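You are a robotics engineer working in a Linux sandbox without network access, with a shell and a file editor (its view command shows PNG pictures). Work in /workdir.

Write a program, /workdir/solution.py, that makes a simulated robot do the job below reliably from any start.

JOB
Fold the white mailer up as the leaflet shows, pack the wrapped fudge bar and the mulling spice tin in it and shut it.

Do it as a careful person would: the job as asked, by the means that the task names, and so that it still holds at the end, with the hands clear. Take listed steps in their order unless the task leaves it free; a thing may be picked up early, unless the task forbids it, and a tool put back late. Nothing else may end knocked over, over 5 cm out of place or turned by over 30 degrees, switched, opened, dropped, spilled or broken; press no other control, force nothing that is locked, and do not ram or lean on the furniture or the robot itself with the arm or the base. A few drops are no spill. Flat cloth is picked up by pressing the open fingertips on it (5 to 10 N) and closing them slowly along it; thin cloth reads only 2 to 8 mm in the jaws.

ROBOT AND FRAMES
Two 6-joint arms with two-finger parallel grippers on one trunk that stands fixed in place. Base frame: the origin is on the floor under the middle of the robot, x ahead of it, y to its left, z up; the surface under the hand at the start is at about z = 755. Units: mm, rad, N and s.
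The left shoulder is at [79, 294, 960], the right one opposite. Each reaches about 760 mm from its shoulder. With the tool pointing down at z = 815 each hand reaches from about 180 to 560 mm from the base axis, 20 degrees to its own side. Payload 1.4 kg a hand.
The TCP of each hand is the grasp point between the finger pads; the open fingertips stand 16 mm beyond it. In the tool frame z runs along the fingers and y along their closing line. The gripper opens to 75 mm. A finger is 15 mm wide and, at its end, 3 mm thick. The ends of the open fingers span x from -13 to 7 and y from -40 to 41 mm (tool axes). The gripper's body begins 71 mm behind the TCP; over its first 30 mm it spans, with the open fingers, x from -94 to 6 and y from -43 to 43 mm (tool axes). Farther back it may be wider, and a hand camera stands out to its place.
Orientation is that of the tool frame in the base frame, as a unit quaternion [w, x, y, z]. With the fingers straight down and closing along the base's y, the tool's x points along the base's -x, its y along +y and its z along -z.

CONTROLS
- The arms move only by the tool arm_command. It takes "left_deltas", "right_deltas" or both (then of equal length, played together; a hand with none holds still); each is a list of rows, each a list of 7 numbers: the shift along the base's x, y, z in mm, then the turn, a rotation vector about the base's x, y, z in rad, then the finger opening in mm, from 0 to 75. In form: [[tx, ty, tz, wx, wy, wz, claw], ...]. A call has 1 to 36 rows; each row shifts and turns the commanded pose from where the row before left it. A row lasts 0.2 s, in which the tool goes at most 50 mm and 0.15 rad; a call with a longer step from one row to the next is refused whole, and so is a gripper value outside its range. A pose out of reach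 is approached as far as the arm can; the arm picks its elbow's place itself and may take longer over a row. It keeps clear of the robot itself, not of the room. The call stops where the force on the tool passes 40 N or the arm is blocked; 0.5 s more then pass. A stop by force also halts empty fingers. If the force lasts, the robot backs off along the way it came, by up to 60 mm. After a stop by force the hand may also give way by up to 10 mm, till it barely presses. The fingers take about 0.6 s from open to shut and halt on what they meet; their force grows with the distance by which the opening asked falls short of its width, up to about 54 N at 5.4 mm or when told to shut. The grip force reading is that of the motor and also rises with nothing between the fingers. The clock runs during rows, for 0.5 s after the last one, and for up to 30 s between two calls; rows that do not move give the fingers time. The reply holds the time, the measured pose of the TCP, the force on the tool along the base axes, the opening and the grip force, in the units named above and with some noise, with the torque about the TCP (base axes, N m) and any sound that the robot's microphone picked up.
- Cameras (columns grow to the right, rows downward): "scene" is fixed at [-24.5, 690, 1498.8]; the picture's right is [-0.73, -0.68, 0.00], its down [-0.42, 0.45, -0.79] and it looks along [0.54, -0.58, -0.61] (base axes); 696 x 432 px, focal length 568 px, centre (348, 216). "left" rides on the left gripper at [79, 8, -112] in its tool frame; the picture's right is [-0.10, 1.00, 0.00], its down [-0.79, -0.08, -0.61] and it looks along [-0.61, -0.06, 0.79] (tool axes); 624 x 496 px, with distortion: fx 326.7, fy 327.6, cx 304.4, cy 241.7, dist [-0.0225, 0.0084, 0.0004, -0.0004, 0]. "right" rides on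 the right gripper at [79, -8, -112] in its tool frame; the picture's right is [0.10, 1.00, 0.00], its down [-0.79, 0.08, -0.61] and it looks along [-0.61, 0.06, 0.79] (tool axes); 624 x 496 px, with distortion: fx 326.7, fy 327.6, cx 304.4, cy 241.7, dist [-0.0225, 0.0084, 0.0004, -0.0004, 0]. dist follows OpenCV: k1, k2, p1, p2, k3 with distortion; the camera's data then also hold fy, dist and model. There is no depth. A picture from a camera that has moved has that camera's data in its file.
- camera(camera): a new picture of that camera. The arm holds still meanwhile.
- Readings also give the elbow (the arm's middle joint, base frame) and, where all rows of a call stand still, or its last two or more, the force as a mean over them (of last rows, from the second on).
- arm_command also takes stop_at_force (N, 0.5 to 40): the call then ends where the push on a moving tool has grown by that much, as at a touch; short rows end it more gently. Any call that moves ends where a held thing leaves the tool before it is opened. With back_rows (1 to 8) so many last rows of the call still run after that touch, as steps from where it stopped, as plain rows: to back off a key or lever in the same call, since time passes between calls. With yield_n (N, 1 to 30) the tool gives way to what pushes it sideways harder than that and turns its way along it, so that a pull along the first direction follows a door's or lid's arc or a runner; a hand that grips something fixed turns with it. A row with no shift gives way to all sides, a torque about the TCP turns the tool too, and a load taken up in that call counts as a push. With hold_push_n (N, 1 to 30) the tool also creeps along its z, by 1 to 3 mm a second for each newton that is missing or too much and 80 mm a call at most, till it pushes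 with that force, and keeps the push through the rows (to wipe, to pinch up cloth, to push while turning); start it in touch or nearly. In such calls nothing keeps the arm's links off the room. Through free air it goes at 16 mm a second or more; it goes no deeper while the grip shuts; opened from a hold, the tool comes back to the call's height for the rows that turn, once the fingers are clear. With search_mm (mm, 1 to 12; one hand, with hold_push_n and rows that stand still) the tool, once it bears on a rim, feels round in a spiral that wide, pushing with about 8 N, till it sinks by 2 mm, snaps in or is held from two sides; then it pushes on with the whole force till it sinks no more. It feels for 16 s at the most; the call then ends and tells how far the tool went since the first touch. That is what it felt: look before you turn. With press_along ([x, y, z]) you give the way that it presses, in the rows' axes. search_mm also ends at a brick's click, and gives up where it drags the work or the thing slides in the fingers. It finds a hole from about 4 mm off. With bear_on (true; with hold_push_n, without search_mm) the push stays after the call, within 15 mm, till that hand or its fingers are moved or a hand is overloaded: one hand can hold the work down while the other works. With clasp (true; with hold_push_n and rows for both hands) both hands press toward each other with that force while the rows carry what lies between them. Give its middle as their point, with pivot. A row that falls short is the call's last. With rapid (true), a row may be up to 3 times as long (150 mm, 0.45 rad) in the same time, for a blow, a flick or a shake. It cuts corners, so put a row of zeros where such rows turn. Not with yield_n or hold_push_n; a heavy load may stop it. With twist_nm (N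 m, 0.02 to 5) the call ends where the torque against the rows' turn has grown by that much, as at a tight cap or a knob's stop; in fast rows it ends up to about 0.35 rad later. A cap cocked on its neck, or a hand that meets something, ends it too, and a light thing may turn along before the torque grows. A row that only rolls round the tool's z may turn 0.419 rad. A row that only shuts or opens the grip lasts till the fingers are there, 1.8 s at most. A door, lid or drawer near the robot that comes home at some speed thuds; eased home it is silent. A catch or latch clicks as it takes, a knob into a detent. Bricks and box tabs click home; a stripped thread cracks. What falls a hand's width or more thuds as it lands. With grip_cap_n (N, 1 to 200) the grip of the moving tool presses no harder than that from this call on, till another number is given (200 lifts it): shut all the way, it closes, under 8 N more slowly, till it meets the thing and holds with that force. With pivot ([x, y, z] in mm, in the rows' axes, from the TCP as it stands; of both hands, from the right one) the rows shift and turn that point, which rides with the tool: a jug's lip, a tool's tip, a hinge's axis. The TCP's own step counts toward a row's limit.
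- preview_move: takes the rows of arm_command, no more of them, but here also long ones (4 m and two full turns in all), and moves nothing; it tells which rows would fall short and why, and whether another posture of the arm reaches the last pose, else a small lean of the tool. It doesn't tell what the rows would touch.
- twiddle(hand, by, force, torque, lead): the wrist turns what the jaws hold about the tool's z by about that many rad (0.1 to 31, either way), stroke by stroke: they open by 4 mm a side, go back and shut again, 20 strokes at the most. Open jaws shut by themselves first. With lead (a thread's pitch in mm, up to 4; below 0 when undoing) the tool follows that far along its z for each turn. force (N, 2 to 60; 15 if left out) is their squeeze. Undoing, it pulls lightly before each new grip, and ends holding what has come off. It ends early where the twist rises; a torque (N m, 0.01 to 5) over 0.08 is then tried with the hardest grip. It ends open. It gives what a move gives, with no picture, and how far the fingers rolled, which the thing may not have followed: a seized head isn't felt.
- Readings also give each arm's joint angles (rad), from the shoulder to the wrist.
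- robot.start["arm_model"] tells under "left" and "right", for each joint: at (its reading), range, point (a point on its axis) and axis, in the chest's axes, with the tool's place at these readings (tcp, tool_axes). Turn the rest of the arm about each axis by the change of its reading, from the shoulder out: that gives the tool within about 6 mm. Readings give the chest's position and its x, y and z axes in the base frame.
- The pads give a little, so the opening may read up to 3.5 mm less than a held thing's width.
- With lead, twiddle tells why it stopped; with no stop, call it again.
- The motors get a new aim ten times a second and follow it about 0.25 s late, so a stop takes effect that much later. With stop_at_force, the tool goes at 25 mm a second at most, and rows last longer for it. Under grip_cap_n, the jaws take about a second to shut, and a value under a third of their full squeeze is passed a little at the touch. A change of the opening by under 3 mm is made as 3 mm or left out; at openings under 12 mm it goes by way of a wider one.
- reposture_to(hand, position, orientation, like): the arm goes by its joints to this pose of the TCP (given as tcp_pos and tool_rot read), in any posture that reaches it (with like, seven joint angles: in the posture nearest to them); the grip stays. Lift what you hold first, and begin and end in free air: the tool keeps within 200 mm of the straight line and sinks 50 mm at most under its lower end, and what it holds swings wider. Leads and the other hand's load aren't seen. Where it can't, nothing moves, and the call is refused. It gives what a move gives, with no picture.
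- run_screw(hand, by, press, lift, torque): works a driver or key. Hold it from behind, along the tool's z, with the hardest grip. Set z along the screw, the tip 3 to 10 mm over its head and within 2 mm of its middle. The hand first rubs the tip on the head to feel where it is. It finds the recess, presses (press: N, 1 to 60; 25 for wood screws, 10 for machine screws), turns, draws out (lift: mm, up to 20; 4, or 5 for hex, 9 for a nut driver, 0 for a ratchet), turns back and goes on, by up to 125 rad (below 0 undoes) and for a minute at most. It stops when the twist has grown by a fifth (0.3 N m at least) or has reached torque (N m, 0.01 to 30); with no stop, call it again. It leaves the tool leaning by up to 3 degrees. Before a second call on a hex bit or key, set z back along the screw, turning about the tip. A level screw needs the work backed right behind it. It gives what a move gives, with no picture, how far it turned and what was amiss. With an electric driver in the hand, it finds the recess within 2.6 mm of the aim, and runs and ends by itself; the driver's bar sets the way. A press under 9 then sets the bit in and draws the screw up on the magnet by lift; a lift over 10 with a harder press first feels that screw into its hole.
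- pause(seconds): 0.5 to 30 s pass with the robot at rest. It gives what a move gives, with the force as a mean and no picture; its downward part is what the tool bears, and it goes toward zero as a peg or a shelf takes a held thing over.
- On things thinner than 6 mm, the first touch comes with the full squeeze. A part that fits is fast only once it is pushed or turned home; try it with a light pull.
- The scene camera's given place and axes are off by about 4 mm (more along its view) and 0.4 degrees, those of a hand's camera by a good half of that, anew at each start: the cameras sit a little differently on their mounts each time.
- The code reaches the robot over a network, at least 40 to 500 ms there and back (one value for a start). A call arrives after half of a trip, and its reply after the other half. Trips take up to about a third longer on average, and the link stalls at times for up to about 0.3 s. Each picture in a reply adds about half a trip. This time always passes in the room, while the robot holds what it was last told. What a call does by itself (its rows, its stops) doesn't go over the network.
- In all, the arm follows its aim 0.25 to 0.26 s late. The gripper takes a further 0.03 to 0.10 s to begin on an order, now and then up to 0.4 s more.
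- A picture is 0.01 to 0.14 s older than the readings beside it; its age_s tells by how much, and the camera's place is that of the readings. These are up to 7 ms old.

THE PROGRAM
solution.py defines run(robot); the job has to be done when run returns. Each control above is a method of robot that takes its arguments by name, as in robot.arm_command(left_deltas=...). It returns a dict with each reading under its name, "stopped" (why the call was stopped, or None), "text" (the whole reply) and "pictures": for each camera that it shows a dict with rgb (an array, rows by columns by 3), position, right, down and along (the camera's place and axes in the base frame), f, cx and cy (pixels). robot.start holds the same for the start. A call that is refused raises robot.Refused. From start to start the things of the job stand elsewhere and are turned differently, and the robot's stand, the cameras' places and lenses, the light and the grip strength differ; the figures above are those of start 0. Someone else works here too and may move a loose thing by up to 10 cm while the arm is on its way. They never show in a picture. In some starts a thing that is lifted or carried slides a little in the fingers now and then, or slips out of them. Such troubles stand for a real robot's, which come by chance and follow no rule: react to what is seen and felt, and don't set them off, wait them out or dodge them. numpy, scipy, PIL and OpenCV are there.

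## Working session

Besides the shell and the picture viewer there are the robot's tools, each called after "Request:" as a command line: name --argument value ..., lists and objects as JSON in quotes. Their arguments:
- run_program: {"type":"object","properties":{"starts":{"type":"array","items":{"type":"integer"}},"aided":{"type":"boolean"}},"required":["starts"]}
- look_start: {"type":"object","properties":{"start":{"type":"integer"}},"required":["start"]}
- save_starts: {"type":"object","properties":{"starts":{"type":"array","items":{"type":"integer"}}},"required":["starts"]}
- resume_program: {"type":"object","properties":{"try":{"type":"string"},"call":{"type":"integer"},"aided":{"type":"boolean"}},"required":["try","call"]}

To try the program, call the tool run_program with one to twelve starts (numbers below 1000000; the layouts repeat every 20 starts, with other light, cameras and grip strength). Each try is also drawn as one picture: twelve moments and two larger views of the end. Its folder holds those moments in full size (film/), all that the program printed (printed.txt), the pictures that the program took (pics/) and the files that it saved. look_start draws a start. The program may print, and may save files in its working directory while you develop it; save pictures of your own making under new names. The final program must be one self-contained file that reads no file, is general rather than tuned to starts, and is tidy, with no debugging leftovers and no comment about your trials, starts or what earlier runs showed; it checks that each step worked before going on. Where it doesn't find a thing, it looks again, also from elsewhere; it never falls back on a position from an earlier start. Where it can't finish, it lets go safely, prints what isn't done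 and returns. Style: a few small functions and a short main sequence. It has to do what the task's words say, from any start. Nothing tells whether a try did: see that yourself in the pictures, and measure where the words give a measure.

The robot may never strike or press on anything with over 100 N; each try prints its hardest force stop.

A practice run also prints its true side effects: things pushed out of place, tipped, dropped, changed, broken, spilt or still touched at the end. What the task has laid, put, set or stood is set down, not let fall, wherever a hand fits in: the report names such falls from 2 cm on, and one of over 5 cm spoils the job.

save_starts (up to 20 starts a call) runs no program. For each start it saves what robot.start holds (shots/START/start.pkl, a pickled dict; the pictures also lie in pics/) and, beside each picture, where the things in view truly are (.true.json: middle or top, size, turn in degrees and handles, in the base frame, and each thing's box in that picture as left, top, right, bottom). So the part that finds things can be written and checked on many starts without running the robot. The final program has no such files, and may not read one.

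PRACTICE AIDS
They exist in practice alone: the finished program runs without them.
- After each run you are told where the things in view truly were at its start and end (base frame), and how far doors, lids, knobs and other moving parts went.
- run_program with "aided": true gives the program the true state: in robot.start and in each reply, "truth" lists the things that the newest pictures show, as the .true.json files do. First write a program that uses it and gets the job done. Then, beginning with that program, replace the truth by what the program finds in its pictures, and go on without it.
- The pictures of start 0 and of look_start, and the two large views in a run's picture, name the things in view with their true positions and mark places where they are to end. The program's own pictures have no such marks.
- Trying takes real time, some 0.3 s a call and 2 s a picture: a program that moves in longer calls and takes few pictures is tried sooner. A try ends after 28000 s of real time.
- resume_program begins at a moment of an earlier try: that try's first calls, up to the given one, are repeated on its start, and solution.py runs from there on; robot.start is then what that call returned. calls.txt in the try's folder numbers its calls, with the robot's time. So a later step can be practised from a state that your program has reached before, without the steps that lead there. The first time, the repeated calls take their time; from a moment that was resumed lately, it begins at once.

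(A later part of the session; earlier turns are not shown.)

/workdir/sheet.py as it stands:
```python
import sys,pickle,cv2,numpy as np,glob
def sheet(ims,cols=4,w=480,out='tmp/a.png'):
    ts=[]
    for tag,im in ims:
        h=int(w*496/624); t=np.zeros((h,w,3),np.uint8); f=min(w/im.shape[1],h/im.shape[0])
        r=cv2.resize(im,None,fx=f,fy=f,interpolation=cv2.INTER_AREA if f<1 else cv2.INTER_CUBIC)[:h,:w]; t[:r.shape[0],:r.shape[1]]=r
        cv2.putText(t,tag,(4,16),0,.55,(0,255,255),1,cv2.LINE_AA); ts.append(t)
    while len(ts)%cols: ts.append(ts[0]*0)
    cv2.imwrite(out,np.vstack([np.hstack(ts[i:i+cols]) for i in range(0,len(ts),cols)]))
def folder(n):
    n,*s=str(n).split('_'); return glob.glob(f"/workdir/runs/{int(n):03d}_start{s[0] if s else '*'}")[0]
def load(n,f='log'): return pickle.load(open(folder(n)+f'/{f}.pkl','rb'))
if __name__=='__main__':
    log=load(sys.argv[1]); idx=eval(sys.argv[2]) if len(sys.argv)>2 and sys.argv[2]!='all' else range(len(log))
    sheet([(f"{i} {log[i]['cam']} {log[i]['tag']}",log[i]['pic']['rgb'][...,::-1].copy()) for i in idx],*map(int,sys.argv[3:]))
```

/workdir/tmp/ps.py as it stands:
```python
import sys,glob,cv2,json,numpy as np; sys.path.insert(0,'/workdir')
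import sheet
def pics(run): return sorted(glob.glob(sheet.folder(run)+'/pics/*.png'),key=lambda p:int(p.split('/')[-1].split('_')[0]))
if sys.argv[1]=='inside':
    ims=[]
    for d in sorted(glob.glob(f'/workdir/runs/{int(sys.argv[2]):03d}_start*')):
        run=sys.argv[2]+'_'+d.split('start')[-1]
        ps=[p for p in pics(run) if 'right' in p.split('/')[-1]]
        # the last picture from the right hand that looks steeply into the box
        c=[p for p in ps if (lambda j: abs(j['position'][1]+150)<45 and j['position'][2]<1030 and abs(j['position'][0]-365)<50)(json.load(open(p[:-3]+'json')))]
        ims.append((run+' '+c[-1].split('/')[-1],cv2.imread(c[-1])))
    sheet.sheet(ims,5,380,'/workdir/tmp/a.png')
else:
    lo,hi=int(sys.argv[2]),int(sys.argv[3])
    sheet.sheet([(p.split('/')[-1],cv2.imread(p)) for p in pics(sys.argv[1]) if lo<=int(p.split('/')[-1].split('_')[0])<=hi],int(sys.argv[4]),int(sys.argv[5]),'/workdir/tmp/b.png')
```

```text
truly, parts that move: white mailer right outer wall turns from 90 (shut) to 0 (open) degrees: -0 at the start, -1.5 to 90.4 on the way, 89.6 at the end; white mailer right wall top turns from 90 (shut) to 0 (open) degrees: 0 at the start, -1.1 to 92.5 on the way, 82.5 at the end; white mailer right inner wall turns from 90 (shut) to 0 (open) degrees: 0 at the start, 0 to 104.1 on the way, 96.7 at the end; white mailer right back ear turns from 90 (shut) to 0 (open) degrees: 0 at the start, -29.4 to 159 on the way, 90.1 at the end; white mailer right front ear turns from 90 (shut) to 0 (open) degrees: -0 at the start, -11.1 to 157.5 on the way, 90 at the end; white mailer back wall turns from 90 (shut) to 0 (open) degrees: -0 at the start, -0.2 to 148.7 on the way, 91.2 at the end; white mailer front wall turns from 90 (shut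) to 0 (open) degrees: 0 at the start, 0 to 141.8 on the way, 89.2 at the end; white mailer right lid wing turns from 90 (shut) to 0 (open) degrees: 0 at the start, -1.3 to 154.9 on the way, 90.8 at the end
Trouble: the right hand has slipped off the mailer
The mailer is folded, packed and shut.

start 276: the program ran to its end; ended at 997 s after 519 calls; force stops 0; side effects: none; picture: runs/092_start276/film.png
truly, at the start (base frame, mm): white mailer middle [375.0, 80.0, 756.0], turned -90.0 degrees; wrapped fudge bar middle [478.0, 421.0, 764.0], turned -139.0 degrees; white mailer inside top [379.0, 80.0, 758.0], turned -90.0 degrees; mulling spice tin middle [537.0, -223.0, 764.0], turned 114.0 degrees; white mailer right wall top middle [375.0, -73.0, 756.0], turned to 0.0 degrees (shut 90.0, open 0.0); white mailer right front ear middle [292.0, -29.0, 756.0], turned to -0.0 degrees (shut 90.0, open 0.0); white mailer right inner wall middle [375.0, -106.0, 756.0], turned to 0.0 degrees (shut 90.0, open 0.0); white mailer right outer wall middle [375.0, -39.0, 756.0], turned to -0.0 degrees (shut 90.0, open 0.0); white mailer right back ear middle [458.0, -29.0, 756.0], turned to 0.0 degrees (shut 90.0, open 0.0); white mailer front wall middle [291.0, 80.0, 756.0], turned to 0.0 degrees (shut 90.0, open 0.0); white mailer back wall middle [460.0, 80.0, 756.0], turned to -0.0 degrees (shut 90.0, open 0.0); white mailer right lid wing middle [543.0, -20.0, 756.0], turned to 0.0 degrees (shut 90.0, open 0.0); white mailer left front ear middle [292.0, 189.0, 756.0], turned to -0.0 degrees (shut 90.0, open 0.0); white mailer lid middle [542.0, 80.0, 756.0], turned to -0.0 degrees (shut 90.0, open 0.0); white mailer left outer wall middle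 [375.0, 199.0, 756.0], turned to -0.0 degrees (shut 90.0, open 0.0); white mailer left back ear middle [458.0, 189.0, 756.0], turned to 0.0 degrees (shut 90.0, open 0.0)
truly, at the end (base frame, mm): white mailer middle [375.0, 2.0, 756.0], turned -90.0 degrees; white mailer left wall top middle [376.0, 87.0, 818.0], turned to 79.2 degrees (shut 90.0, open 0.0); white mailer right wall top middle [375.0, -83.0, 818.0], turned to 82.1 degrees (shut 90.0, open 0.0); white mailer left lid wing middle [377.0, 78.0, 793.0], turned to 92.2 degrees (shut 90.0, open 0.0); white mailer left outer wall middle [376.0, 90.0, 787.0], turned to 89.6 degrees (shut 90.0, open 0.0); white mailer right lid wing middle [376.0, -75.0, 793.0], turned to 91.1 degrees (shut 90.0, open 0.0); white mailer right outer wall middle [375.0, -87.0, 787.0], turned to 89.6 degrees (shut 90.0, open 0.0); white mailer left inner wall middle [376.0, 83.0, 789.0], turned to 100.0 degrees (shut 90.0, open 0.0); white mailer right inner wall middle [375.0, -80.0, 788.0], turned to 97.2 degrees (shut 90.0, open 0.0); white mailer lid middle [376.0, 2.0, 815.0], turned to 91.2 degrees (shut 90.0, open 0.0); white mailer tuck flap middle [324.0, 2.0, 786.0], turned to 88.4 degrees (shut 90.0, open 0.0); white mailer front wall middle [321.0, 2.0, 787.0], turned to 89.2 degrees (shut 90.0, open 0.0); white mailer back wall middle [429.0, 1.0, 787.0], turned to 91.2 degrees (shut 90.0, open 0.0)
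truly, parts that move: white mailer right wall top turns from 90 (shut) to 0 (open) degrees: 0 at the start, -0.7 to 98.1 on the way, 82.1 at the end; white mailer right front ear turns from 90 (shut) to 0 (open) degrees: -0 at the start, -28 to 158.3 on the way, 90 at the end; white mailer right inner wall turns from 90 (shut) to 0 (open) degrees: 0 at the start, 0 to 111.1 on the way, 97.2 at the end; white mailer right outer wall turns from 90 (shut) to 0 (open) degrees: -0 at the start, -0.6 to 90.5 on the way, 89.6 at the end; white mailer right back ear turns from 90 (shut) to 0 (open) degrees: 0 at the start, -30.9 to 160.2 on the way, 90.1 at the end; white mailer front wall turns from 90 (shut) to 0 (open) degrees: 0 at the start, 0 to 148.7 on the way, 89.2 at the end; white mailer back wall turns from 90 (shut) to 0 (open) degrees: -0 at the start, -0.2 to 149.1 on the way, 91.2 at the end; white mailer right lid wing turns from 90 (shut) to 0 (open) degrees: 0 at the start, -0.8 to 158.9 on the way, 91.1 at the end
The mailer is folded, packed and shut.

start 277: the program ran to its end; ended at 925 s after 537 calls; force stops 0; side effects: none; picture: runs/092_start277/film.png
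truly, at the start (base frame, mm): white mailer middle [375.0, 130.0, 756.0], turned -90.0 degrees; wrapped fudge bar middle [461.0, 478.0, 764.0], turned -77.0 degrees; white mailer inside top [379.0, 130.0, 758.0], turned -90.0 degrees; white mailer left inner wall middle [375.0, 316.0, 756.0], turned to 0.0 degrees (shut 90.0, open 0.0); white mailer left wall top middle [375.0, 283.0, 756.0], turned to 0.0 degrees (shut 90.0, open 0.0); white mailer left front ear middle [292.0, 239.0, 756.0], turned to -0.0 degrees (shut 90.0, open 0.0); white mailer left outer wall middle [375.0, 249.0, 756.0], turned to -0.0 degrees (shut 90.0, open 0.0); white mailer right inner wall middle [375.0, -56.0, 756.0], turned to 0.0 degrees (shut 90.0, open 0.0); white mailer right wall top middle [375.0, -23.0, 756.0], turned to 0.0 degrees (shut 90.0, open 0.0); white mailer left back ear middle [458.0, 239.0, 756.0], turned to 0.0 degrees (shut 90.0, open 0.0)
truly, at the end (base frame, mm): white mailer middle [378.0, 3.0, 756.0], turned -90.0 degrees; white mailer right wall top middle [378.0, -82.0, 818.0], turned to 81.5 degrees (shut 90.0, open 0.0); white mailer left wall top middle [378.0, 88.0, 818.0], turned to 80.9 degrees (shut 90.0, open 0.0); white mailer right lid wing middle [378.0, -74.0, 793.0], turned to 89.7 degrees (shut 90.0, open 0.0); white mailer left lid wing middle [379.0, 79.0, 793.0], turned to 92.1 degrees (shut 90.0, open 0.0); white mailer right outer wall middle [378.0, -86.0, 787.0], turned to 89.6 degrees (shut 90.0, open 0.0); white mailer left outer wall middle [378.0, 91.0, 787.0], turned to 89.6 degrees (shut 90.0, open 0.0); white mailer right inner wall middle [378.0, -79.0, 789.0], turned to 97.8 degrees (shut 90.0, open 0.0); white mailer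 left inner wall middle [378.0, 84.0, 789.0], turned to 98.3 degrees (shut 90.0, open 0.0); white mailer lid middle [378.0, 3.0, 815.0], turned to 91.1 degrees (shut 90.0, open 0.0); white mailer tuck flap middle [327.0, 3.0, 786.0], turned to 88.5 degrees (shut 90.0, open 0.0); white mailer front wall middle [324.0, 3.0, 787.0], turned to 89.2 degrees (shut 90.0, open 0.0); white mailer back wall middle [431.0, 3.0, 787.0], turned to 91.2 degrees (shut 90.0, open 0.0)
truly, parts that move: white mailer left inner wall turns from 90 (shut) to 0 (open) degrees: 0 at the start, 0 to 111.8 on the way, 98.3 at the end; white mailer left wall top turns from 90 (shut) to 0 (open) degrees: 0 at the start, -0.1 to 91.1 on the way, 80.9 at the end; white mailer left front ear turns from 90 (shut) to 0 (open) degrees: -0 at the start, -29.3 to 156.7 on the way, 89.5 at the end; white mailer left outer wall turns from 90 (shut) to 0 (open) degrees: -0 at the start, -0.1 to 90.3 on the way, 89.6 at the end; white mailer right inner wall turns from 90 (shut) to 0 (open) degrees: 0 at the start, 0 to 104.7 on the way, 97.8 at the end; white mailer right wall top turns from 90 (shut) to 0 (open) degrees: 0 at the start, -0.9 to 98.1 on the way, 81.5 at the end; white mailer left back ear turns from 90 (shut) to 0 (open) degrees: 0 at the start, -30 to 155.8 on the way, 89.5 at the end; white mailer right outer wall turns from 90 (shut) to 0 (open) degrees: -0 at the start, -0.3 to 90.4 on the way, 89.6 at the end
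The mailer is folded, packed and shut.

start 278: the program ran to its end; ended at 1090 s after 495 calls; force stops 0; side effects: none; picture: runs/092_start278/film.png
truly, at the start (base frame, mm): white mailer middle [275.0, -70.0, 756.0], turned -90.0 degrees; wrapped fudge bar middle [369.0, 288.0, 764.0], turned 62.0 degrees; white mailer inside top [279.0, -70.0, 758.0], turned -90.0 degrees; mulling spice tin middle [405.0, -413.0, 764.0], turned -88.0 degrees; white mailer left outer wall middle [275.0, 49.0, 756.0], turned to -0.0 degrees (shut 90.0, open 0.0); white mailer left wall top middle [275.0, 83.0, 756.0], turned to 0.0 degrees (shut 90.0, open 0.0); white mailer left inner wall middle [275.0, 116.0, 756.0], turned to 0.0 degrees (shut 90.0, open 0.0); white mailer left front ear middle [192.0, 39.0, 756.0], turned to -0.0 degrees (shut 90.0, open 0.0); white mailer left back ear middle [358.0, 39.0, 756.0], turned to 0.0 degrees (shut 90.0, open 0.0); white mailer front wall middle [191.0, -70.0, 756.0], turned to 0.0 degrees (shut 90.0, open 0.0); white mailer back wall middle [360.0, -70.0, 756.0], turned to -0.0 degrees (shut 90.0, open 0.0); white mailer left lid wing middle [443.0, 29.0, 756.0], turned to 0.0 degrees (shut 90.0, open 0.0); white mailer lid middle [442.0, -70.0, 756.0], turned to -0.0 degrees (shut 90.0, open 0.0); white mailer right inner wall middle [275.0, -256.0, 756.0], turned to 0.0 degrees (shut 90.0, open 0.0); white mailer right outer wall middle [275.0, -189.0, 756.0], turned to -0.0 degrees (shut 90.0, open 0.0); white mailer right front ear middle [192.0, -179.0, 756.0], turned to -0.0 degrees (shut 90.0, open 0.0)
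truly, at the end (base frame, mm): white mailer middle [388.0, -2.0, 756.0], turned -90.0 degrees; white mailer left wall top middle [388.0, 83.0, 818.0], turned to 83.1 degrees (shut 90.0, open 0.0); white mailer right wall top middle [387.0, -87.0, 818.0], turned to 83.6 degrees (shut 90.0, open 0.0); white mailer left lid wing middle [389.0, 75.0, 793.0], turned to 90.8 degrees (shut 90.0, open 0.0); white mailer left outer wall middle [388.0, 86.0, 787.0], turned to 89.6 degrees (shut 90.0, open 0.0); white mailer left inner wall middle [388.0, 79.0, 788.0], turned to 96.1 degrees (shut 90.0, open 0.0); white mailer right lid wing middle [388.0, -78.0, 793.0], turned to 92.2 degrees (shut 90.0, open 0.0); white mailer right outer wall middle [387.0, -91.0, 787.0], turned to 89.6 degrees (shut 90.0, open 0.0); white mailer right inner wall middle [387.0, -84.0, 788.0], turned to 95.6 degrees (shut 90.0, open 0.0); white mailer lid middle [388.0, -2.0, 815.0], turned to 91.1 degrees (shut 90.0, open 0.0); white mailer tuck flap middle [336.0, -2.0, 786.0], turned to 88.5 degrees (shut 90.0, open 0.0); white mailer front wall middle [333.0, -2.0, 787.0], turned to 89.3 degrees (shut 90.0, open 0.0); white mailer back wall middle [441.0, -2.0, 787.0], turned to 91.1 degrees (shut 90.0, open 0.0); leaflet middle [671.0, 163.0, 888.0], turned -88.0 degrees
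truly, parts that move: white mailer left outer wall turns from 90 (shut) to 0 (open) degrees: -0 at the start, -0 to 90.5 on the way, 89.6 at the end; white mailer left wall top turns from 90 (shut) to 0 (open) degrees: 0 at the start, -0.1 to 97.3 on the way, 83.1 at the end; white mailer left inner wall turns from 90 (shut) to 0 (open) degrees: 0 at the start, 0 to 107.5 on the way, 96.1 at the end; white mailer left front ear turns from 90 (shut) to 0 (open) degrees: -0 at the start, -27.8 to 157 on the way, 89.5 at the end; white mailer left back ear turns from 90 (shut) to 0 (open) degrees: 0 at the start, -34.2 to 159.8 on the way, 89.5 at the end; white mailer front wall turns from 90 (shut) to 0 (open) degrees: 0 at the start, 0 to 148.6 on the way, 89.3 at the end; white mailer back wall turns from 90 (shut) to 0 (open) degrees: -0 at the start, -0.1 to 149.9 on the way, 91.1 at the end; white mailer left lid wing turns from 90 (shut) to 0 (open) degrees: 0 at the start, -13.2 to 158.4 on the way, 90.8 at the end
The mailer is folded, packed and shut.

start 279: the program ran to its end; ended at 995 s after 499 calls; force stops 1, the hardest at 40 N; side effects: none; picture: runs/092_start279/film.png
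truly, at the start (base frame, mm): white mailer middle [325.0, 80.0, 756.0], turned -90.0 degrees; wrapped fudge bar middle [408.0, 457.0, 764.0], turned -164.0 degrees; white mailer inside top [329.0, 80.0, 758.0], turned -90.0 degrees; mulling spice tin middle [486.0, -292.0, 764.0], turned 110.0 degrees; white mailer left front ear middle [242.0, 189.0, 756.0], turned to -0.0 degrees (shut 90.0, open 0.0); white mailer left outer wall middle [325.0, 199.0, 756.0], turned to -0.0 degrees (shut 90.0, open 0.0); white mailer left wall top middle [325.0, 233.0, 756.0], turned to 0.0 degrees (shut 90.0, open 0.0); white mailer left inner wall middle [325.0, 266.0, 756.0], turned to 0.0 degrees (shut 90.0, open 0.0); white mailer front wall middle [241.0, 80.0, 756.0], turned to 0.0 degrees (shut 90.0, open 0.0); white mailer left back ear middle [408.0, 189.0, 756.0], turned to 0.0 degrees (shut 90.0, open 0.0); white mailer back wall middle [410.0, 80.0, 756.0], turned to -0.0 degrees (shut 90.0, open 0.0); white mailer right front ear middle [242.0, -29.0, 756.0], turned to -0.0 degrees (shut 90.0, open 0.0); white mailer left lid wing middle [493.0, 179.0, 756.0], turned to 0.0 degrees (shut 90.0, open 0.0); white mailer right outer wall middle [325.0, -39.0, 756.0], turned to -0.0 degrees (shut 90.0, open 0.0); white mailer lid middle [492.0, 80.0, 756.0], turned to -0.0 degrees (shut 90.0, open 0.0); white mailer right back ear middle [408.0, -29.0, 756.0], turned to 0.0 degrees (shut 90.0, open 0.0)
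truly, at the end (base frame, mm): white mailer middle [375.0, 1.0, 756.0], turned -89.0 degrees; white mailer left wall top middle [374.0, 86.0, 818.0], turned to 82.4 degrees (shut 90.0, open 0.0); white mailer right wall top middle [375.0, -84.0, 818.0], turned to 82.8 degrees (shut 90.0, open 0.0); white mailer left lid wing middle [375.0, 78.0, 793.0], turned to 90.8 degrees (shut 90.0, open 0.0); white mailer left outer wall middle [374.0, 90.0, 787.0], turned to 89.6 degrees (shut 90.0, open 0.0); white mailer right lid wing middle [376.0, -75.0, 793.0], turned to 91.2 degrees (shut 90.0, open 0.0); white mailer right outer wall middle [376.0, -87.0, 787.0], turned to 89.6 degrees (shut 90.0, open 0.0); white mailer left inner wall middle [374.0, 83.0, 788.0], turned to 96.9 degrees (shut 90.0, open 0.0); white mailer right inner wall middle [375.0, -80.0, 788.0], turned to 96.5 degrees (shut 90.0, open 0.0); white mailer lid middle [375.0, 1.0, 815.0], turned to 91.1 degrees (shut 90.0, open 0.0); white mailer tuck flap middle [323.0, 1.0, 786.0], turned to 88.5 degrees (shut 90.0, open 0.0); white mailer front wall middle [320.0, 1.0, 787.0], turned to 89.3 degrees (shut 90.0, open 0.0); white mailer back wall middle [428.0, 2.0, 787.0], turned to 91.1 degrees (shut 90.0, open 0.0); leaflet middle [718.0, 326.0, 888.0], turned -91.0 degrees
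truly, parts that move: white mailer left front ear turns from 90 (shut) to 0 (open) degrees: -0 at the start, -28.7 to 159.5 on the way, 89.5 at the end; white mailer left outer wall turns from 90 (shut) to 0 (open) degrees: -0 at the start, -0.2 to 90.1 on the way, 89.6 at the end; white mailer left wall top turns from 90 (shut) to 0 (open) degrees: 0 at the start, -0.3 to 85.3 on the way, 82.4 at the end; white mailer left inner wall turns from 90 (shut) to 0 (open) degrees: 0 at the start, -0.1 to 107.7 on the way, 96.9 at the end; white mailer front wall turns from 90 (shut) to 0 (open) degrees: 0 at the start, 0 to 148.8 on the way, 89.3 at the end; white mailer left back ear turns from 90 (shut) to 0 (open) degrees: 0 at the start, -37 to 155.4 on the way, 89.5 at the end; white mailer back wall turns from 90 (shut) to 0 (open) degrees: -0 at the start, -0.2 to 150.6 on the way, 91.1 at the end; white mailer right front ear turns from 90 (shut) to 0 (open) degrees: -0 at the start, -28.7 to 155.6 on the way, 89.7 at the end
Trouble: stopped in row 2 (left hand): the force on the tool passed its limit at 40 N (the readings are from after the stop); the commanded pose is now the measured one
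The mailer is folded, packed and shut.
```

```bash
cd /workdir; cmp solution.py runs/092_start270/solution.py && echo "solution.py is the tested one"; grep -nE "open\(|pickle|truth|/workdir|import " solution.py; grep -n "#" solution.py | grep -v "# ----"; grep -n "print(" solution.py; python3 tmp/ps.py inside 92; python3 - <<'E'
import cv2,glob,sheet
ims=[]
for n in range(270,280):
    p=sorted(glob.glob(f'/workdir/runs/092_start{n}/film/*.png'))[-1]
    ims.append((f'{n} '+p.split('/')[-1],cv2.imread(p)))
for n in range(270,280):
    p=sorted(glob.glob(f'/workdir/runs/092_start{n}/pics/*.png'),key=lambda p:int(p.split('/')[-1].split('_')[0]))[-1]
    ims.append((f'{n} '+p.split('/')[-1],cv2.imread(p)))
sheet.sheet(ims,5,380,'/workdir/tmp/b.png')
E
```

```text
solution.py is the tested one
7:import copy
8:import re
9:from contextlib import contextmanager, suppress
10:from functools import partial
11:from typing import NamedTuple
13:import cv2
14:import numpy as np
15:from scipy.optimize import least_squares
16:from scipy.spatial.transform import Rotation
1198:            b.go(-s, holder)  # a jolt has stopped both arms, and the holding one has lost its push
1590:            print('Trouble:', trouble)
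1599:            print('Not done:', '; '.join(what for what, _ in STEPS[k:]))
1601:    print('The mailer is folded, packed and shut.')
```

View /workdir/tmp/a.png

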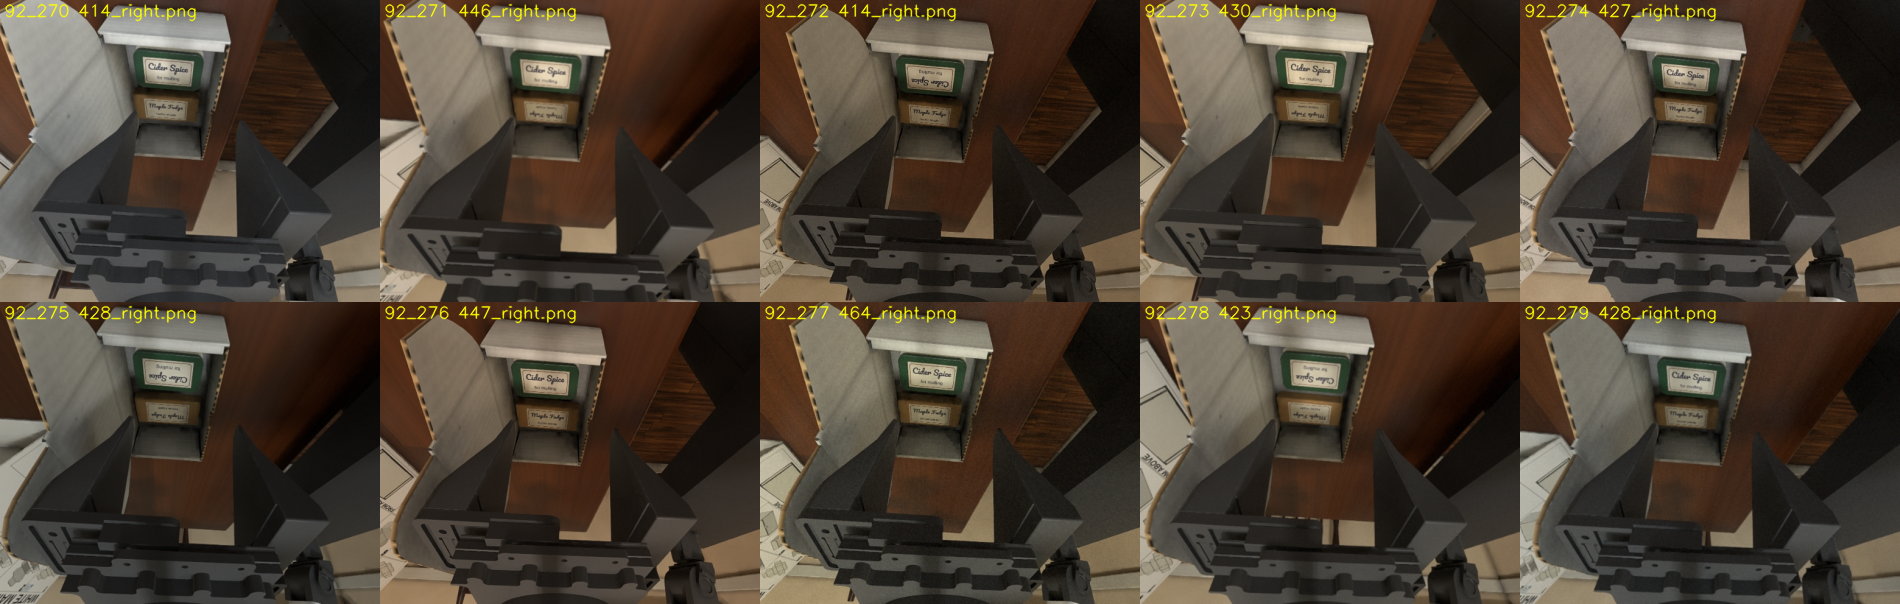

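View /workdir/tmp/b.png

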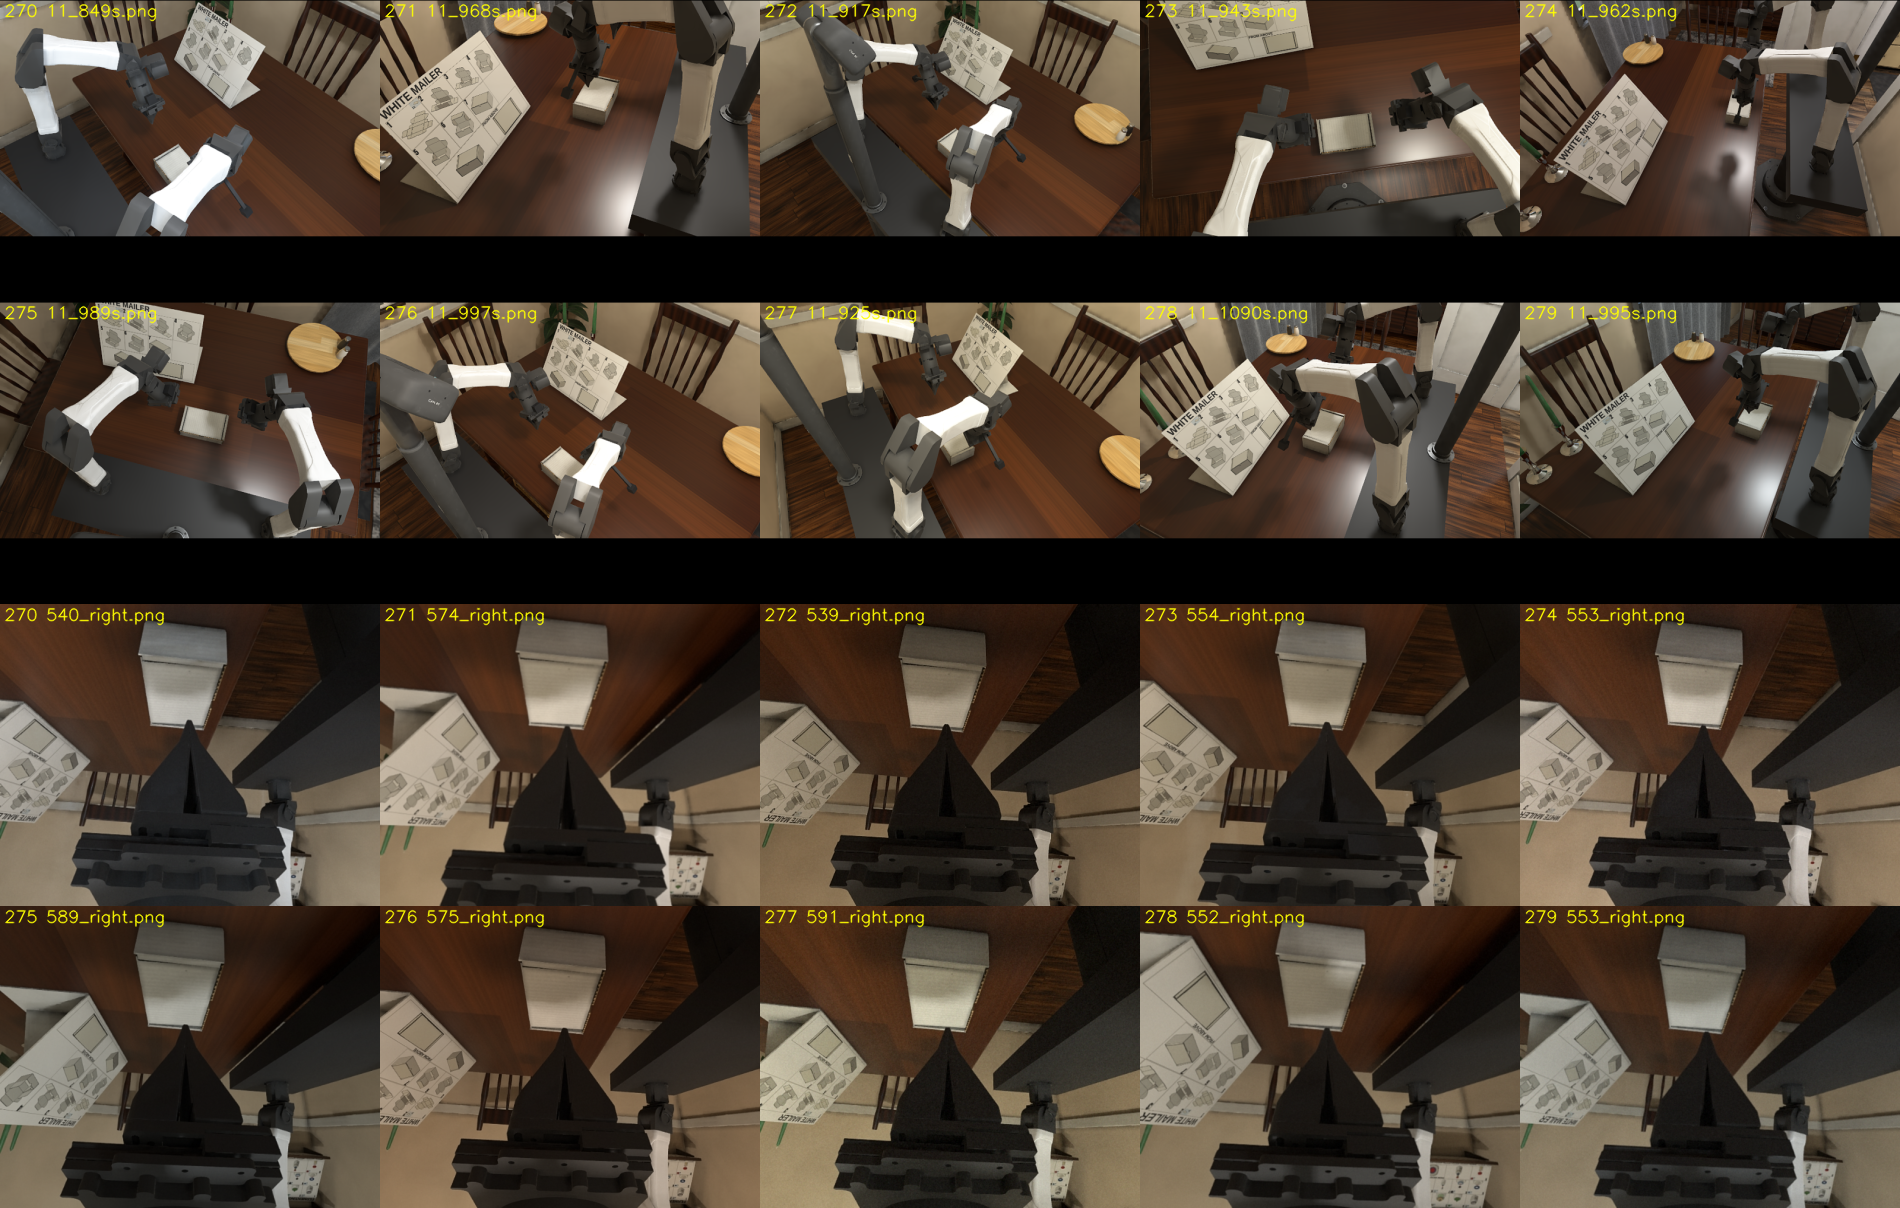

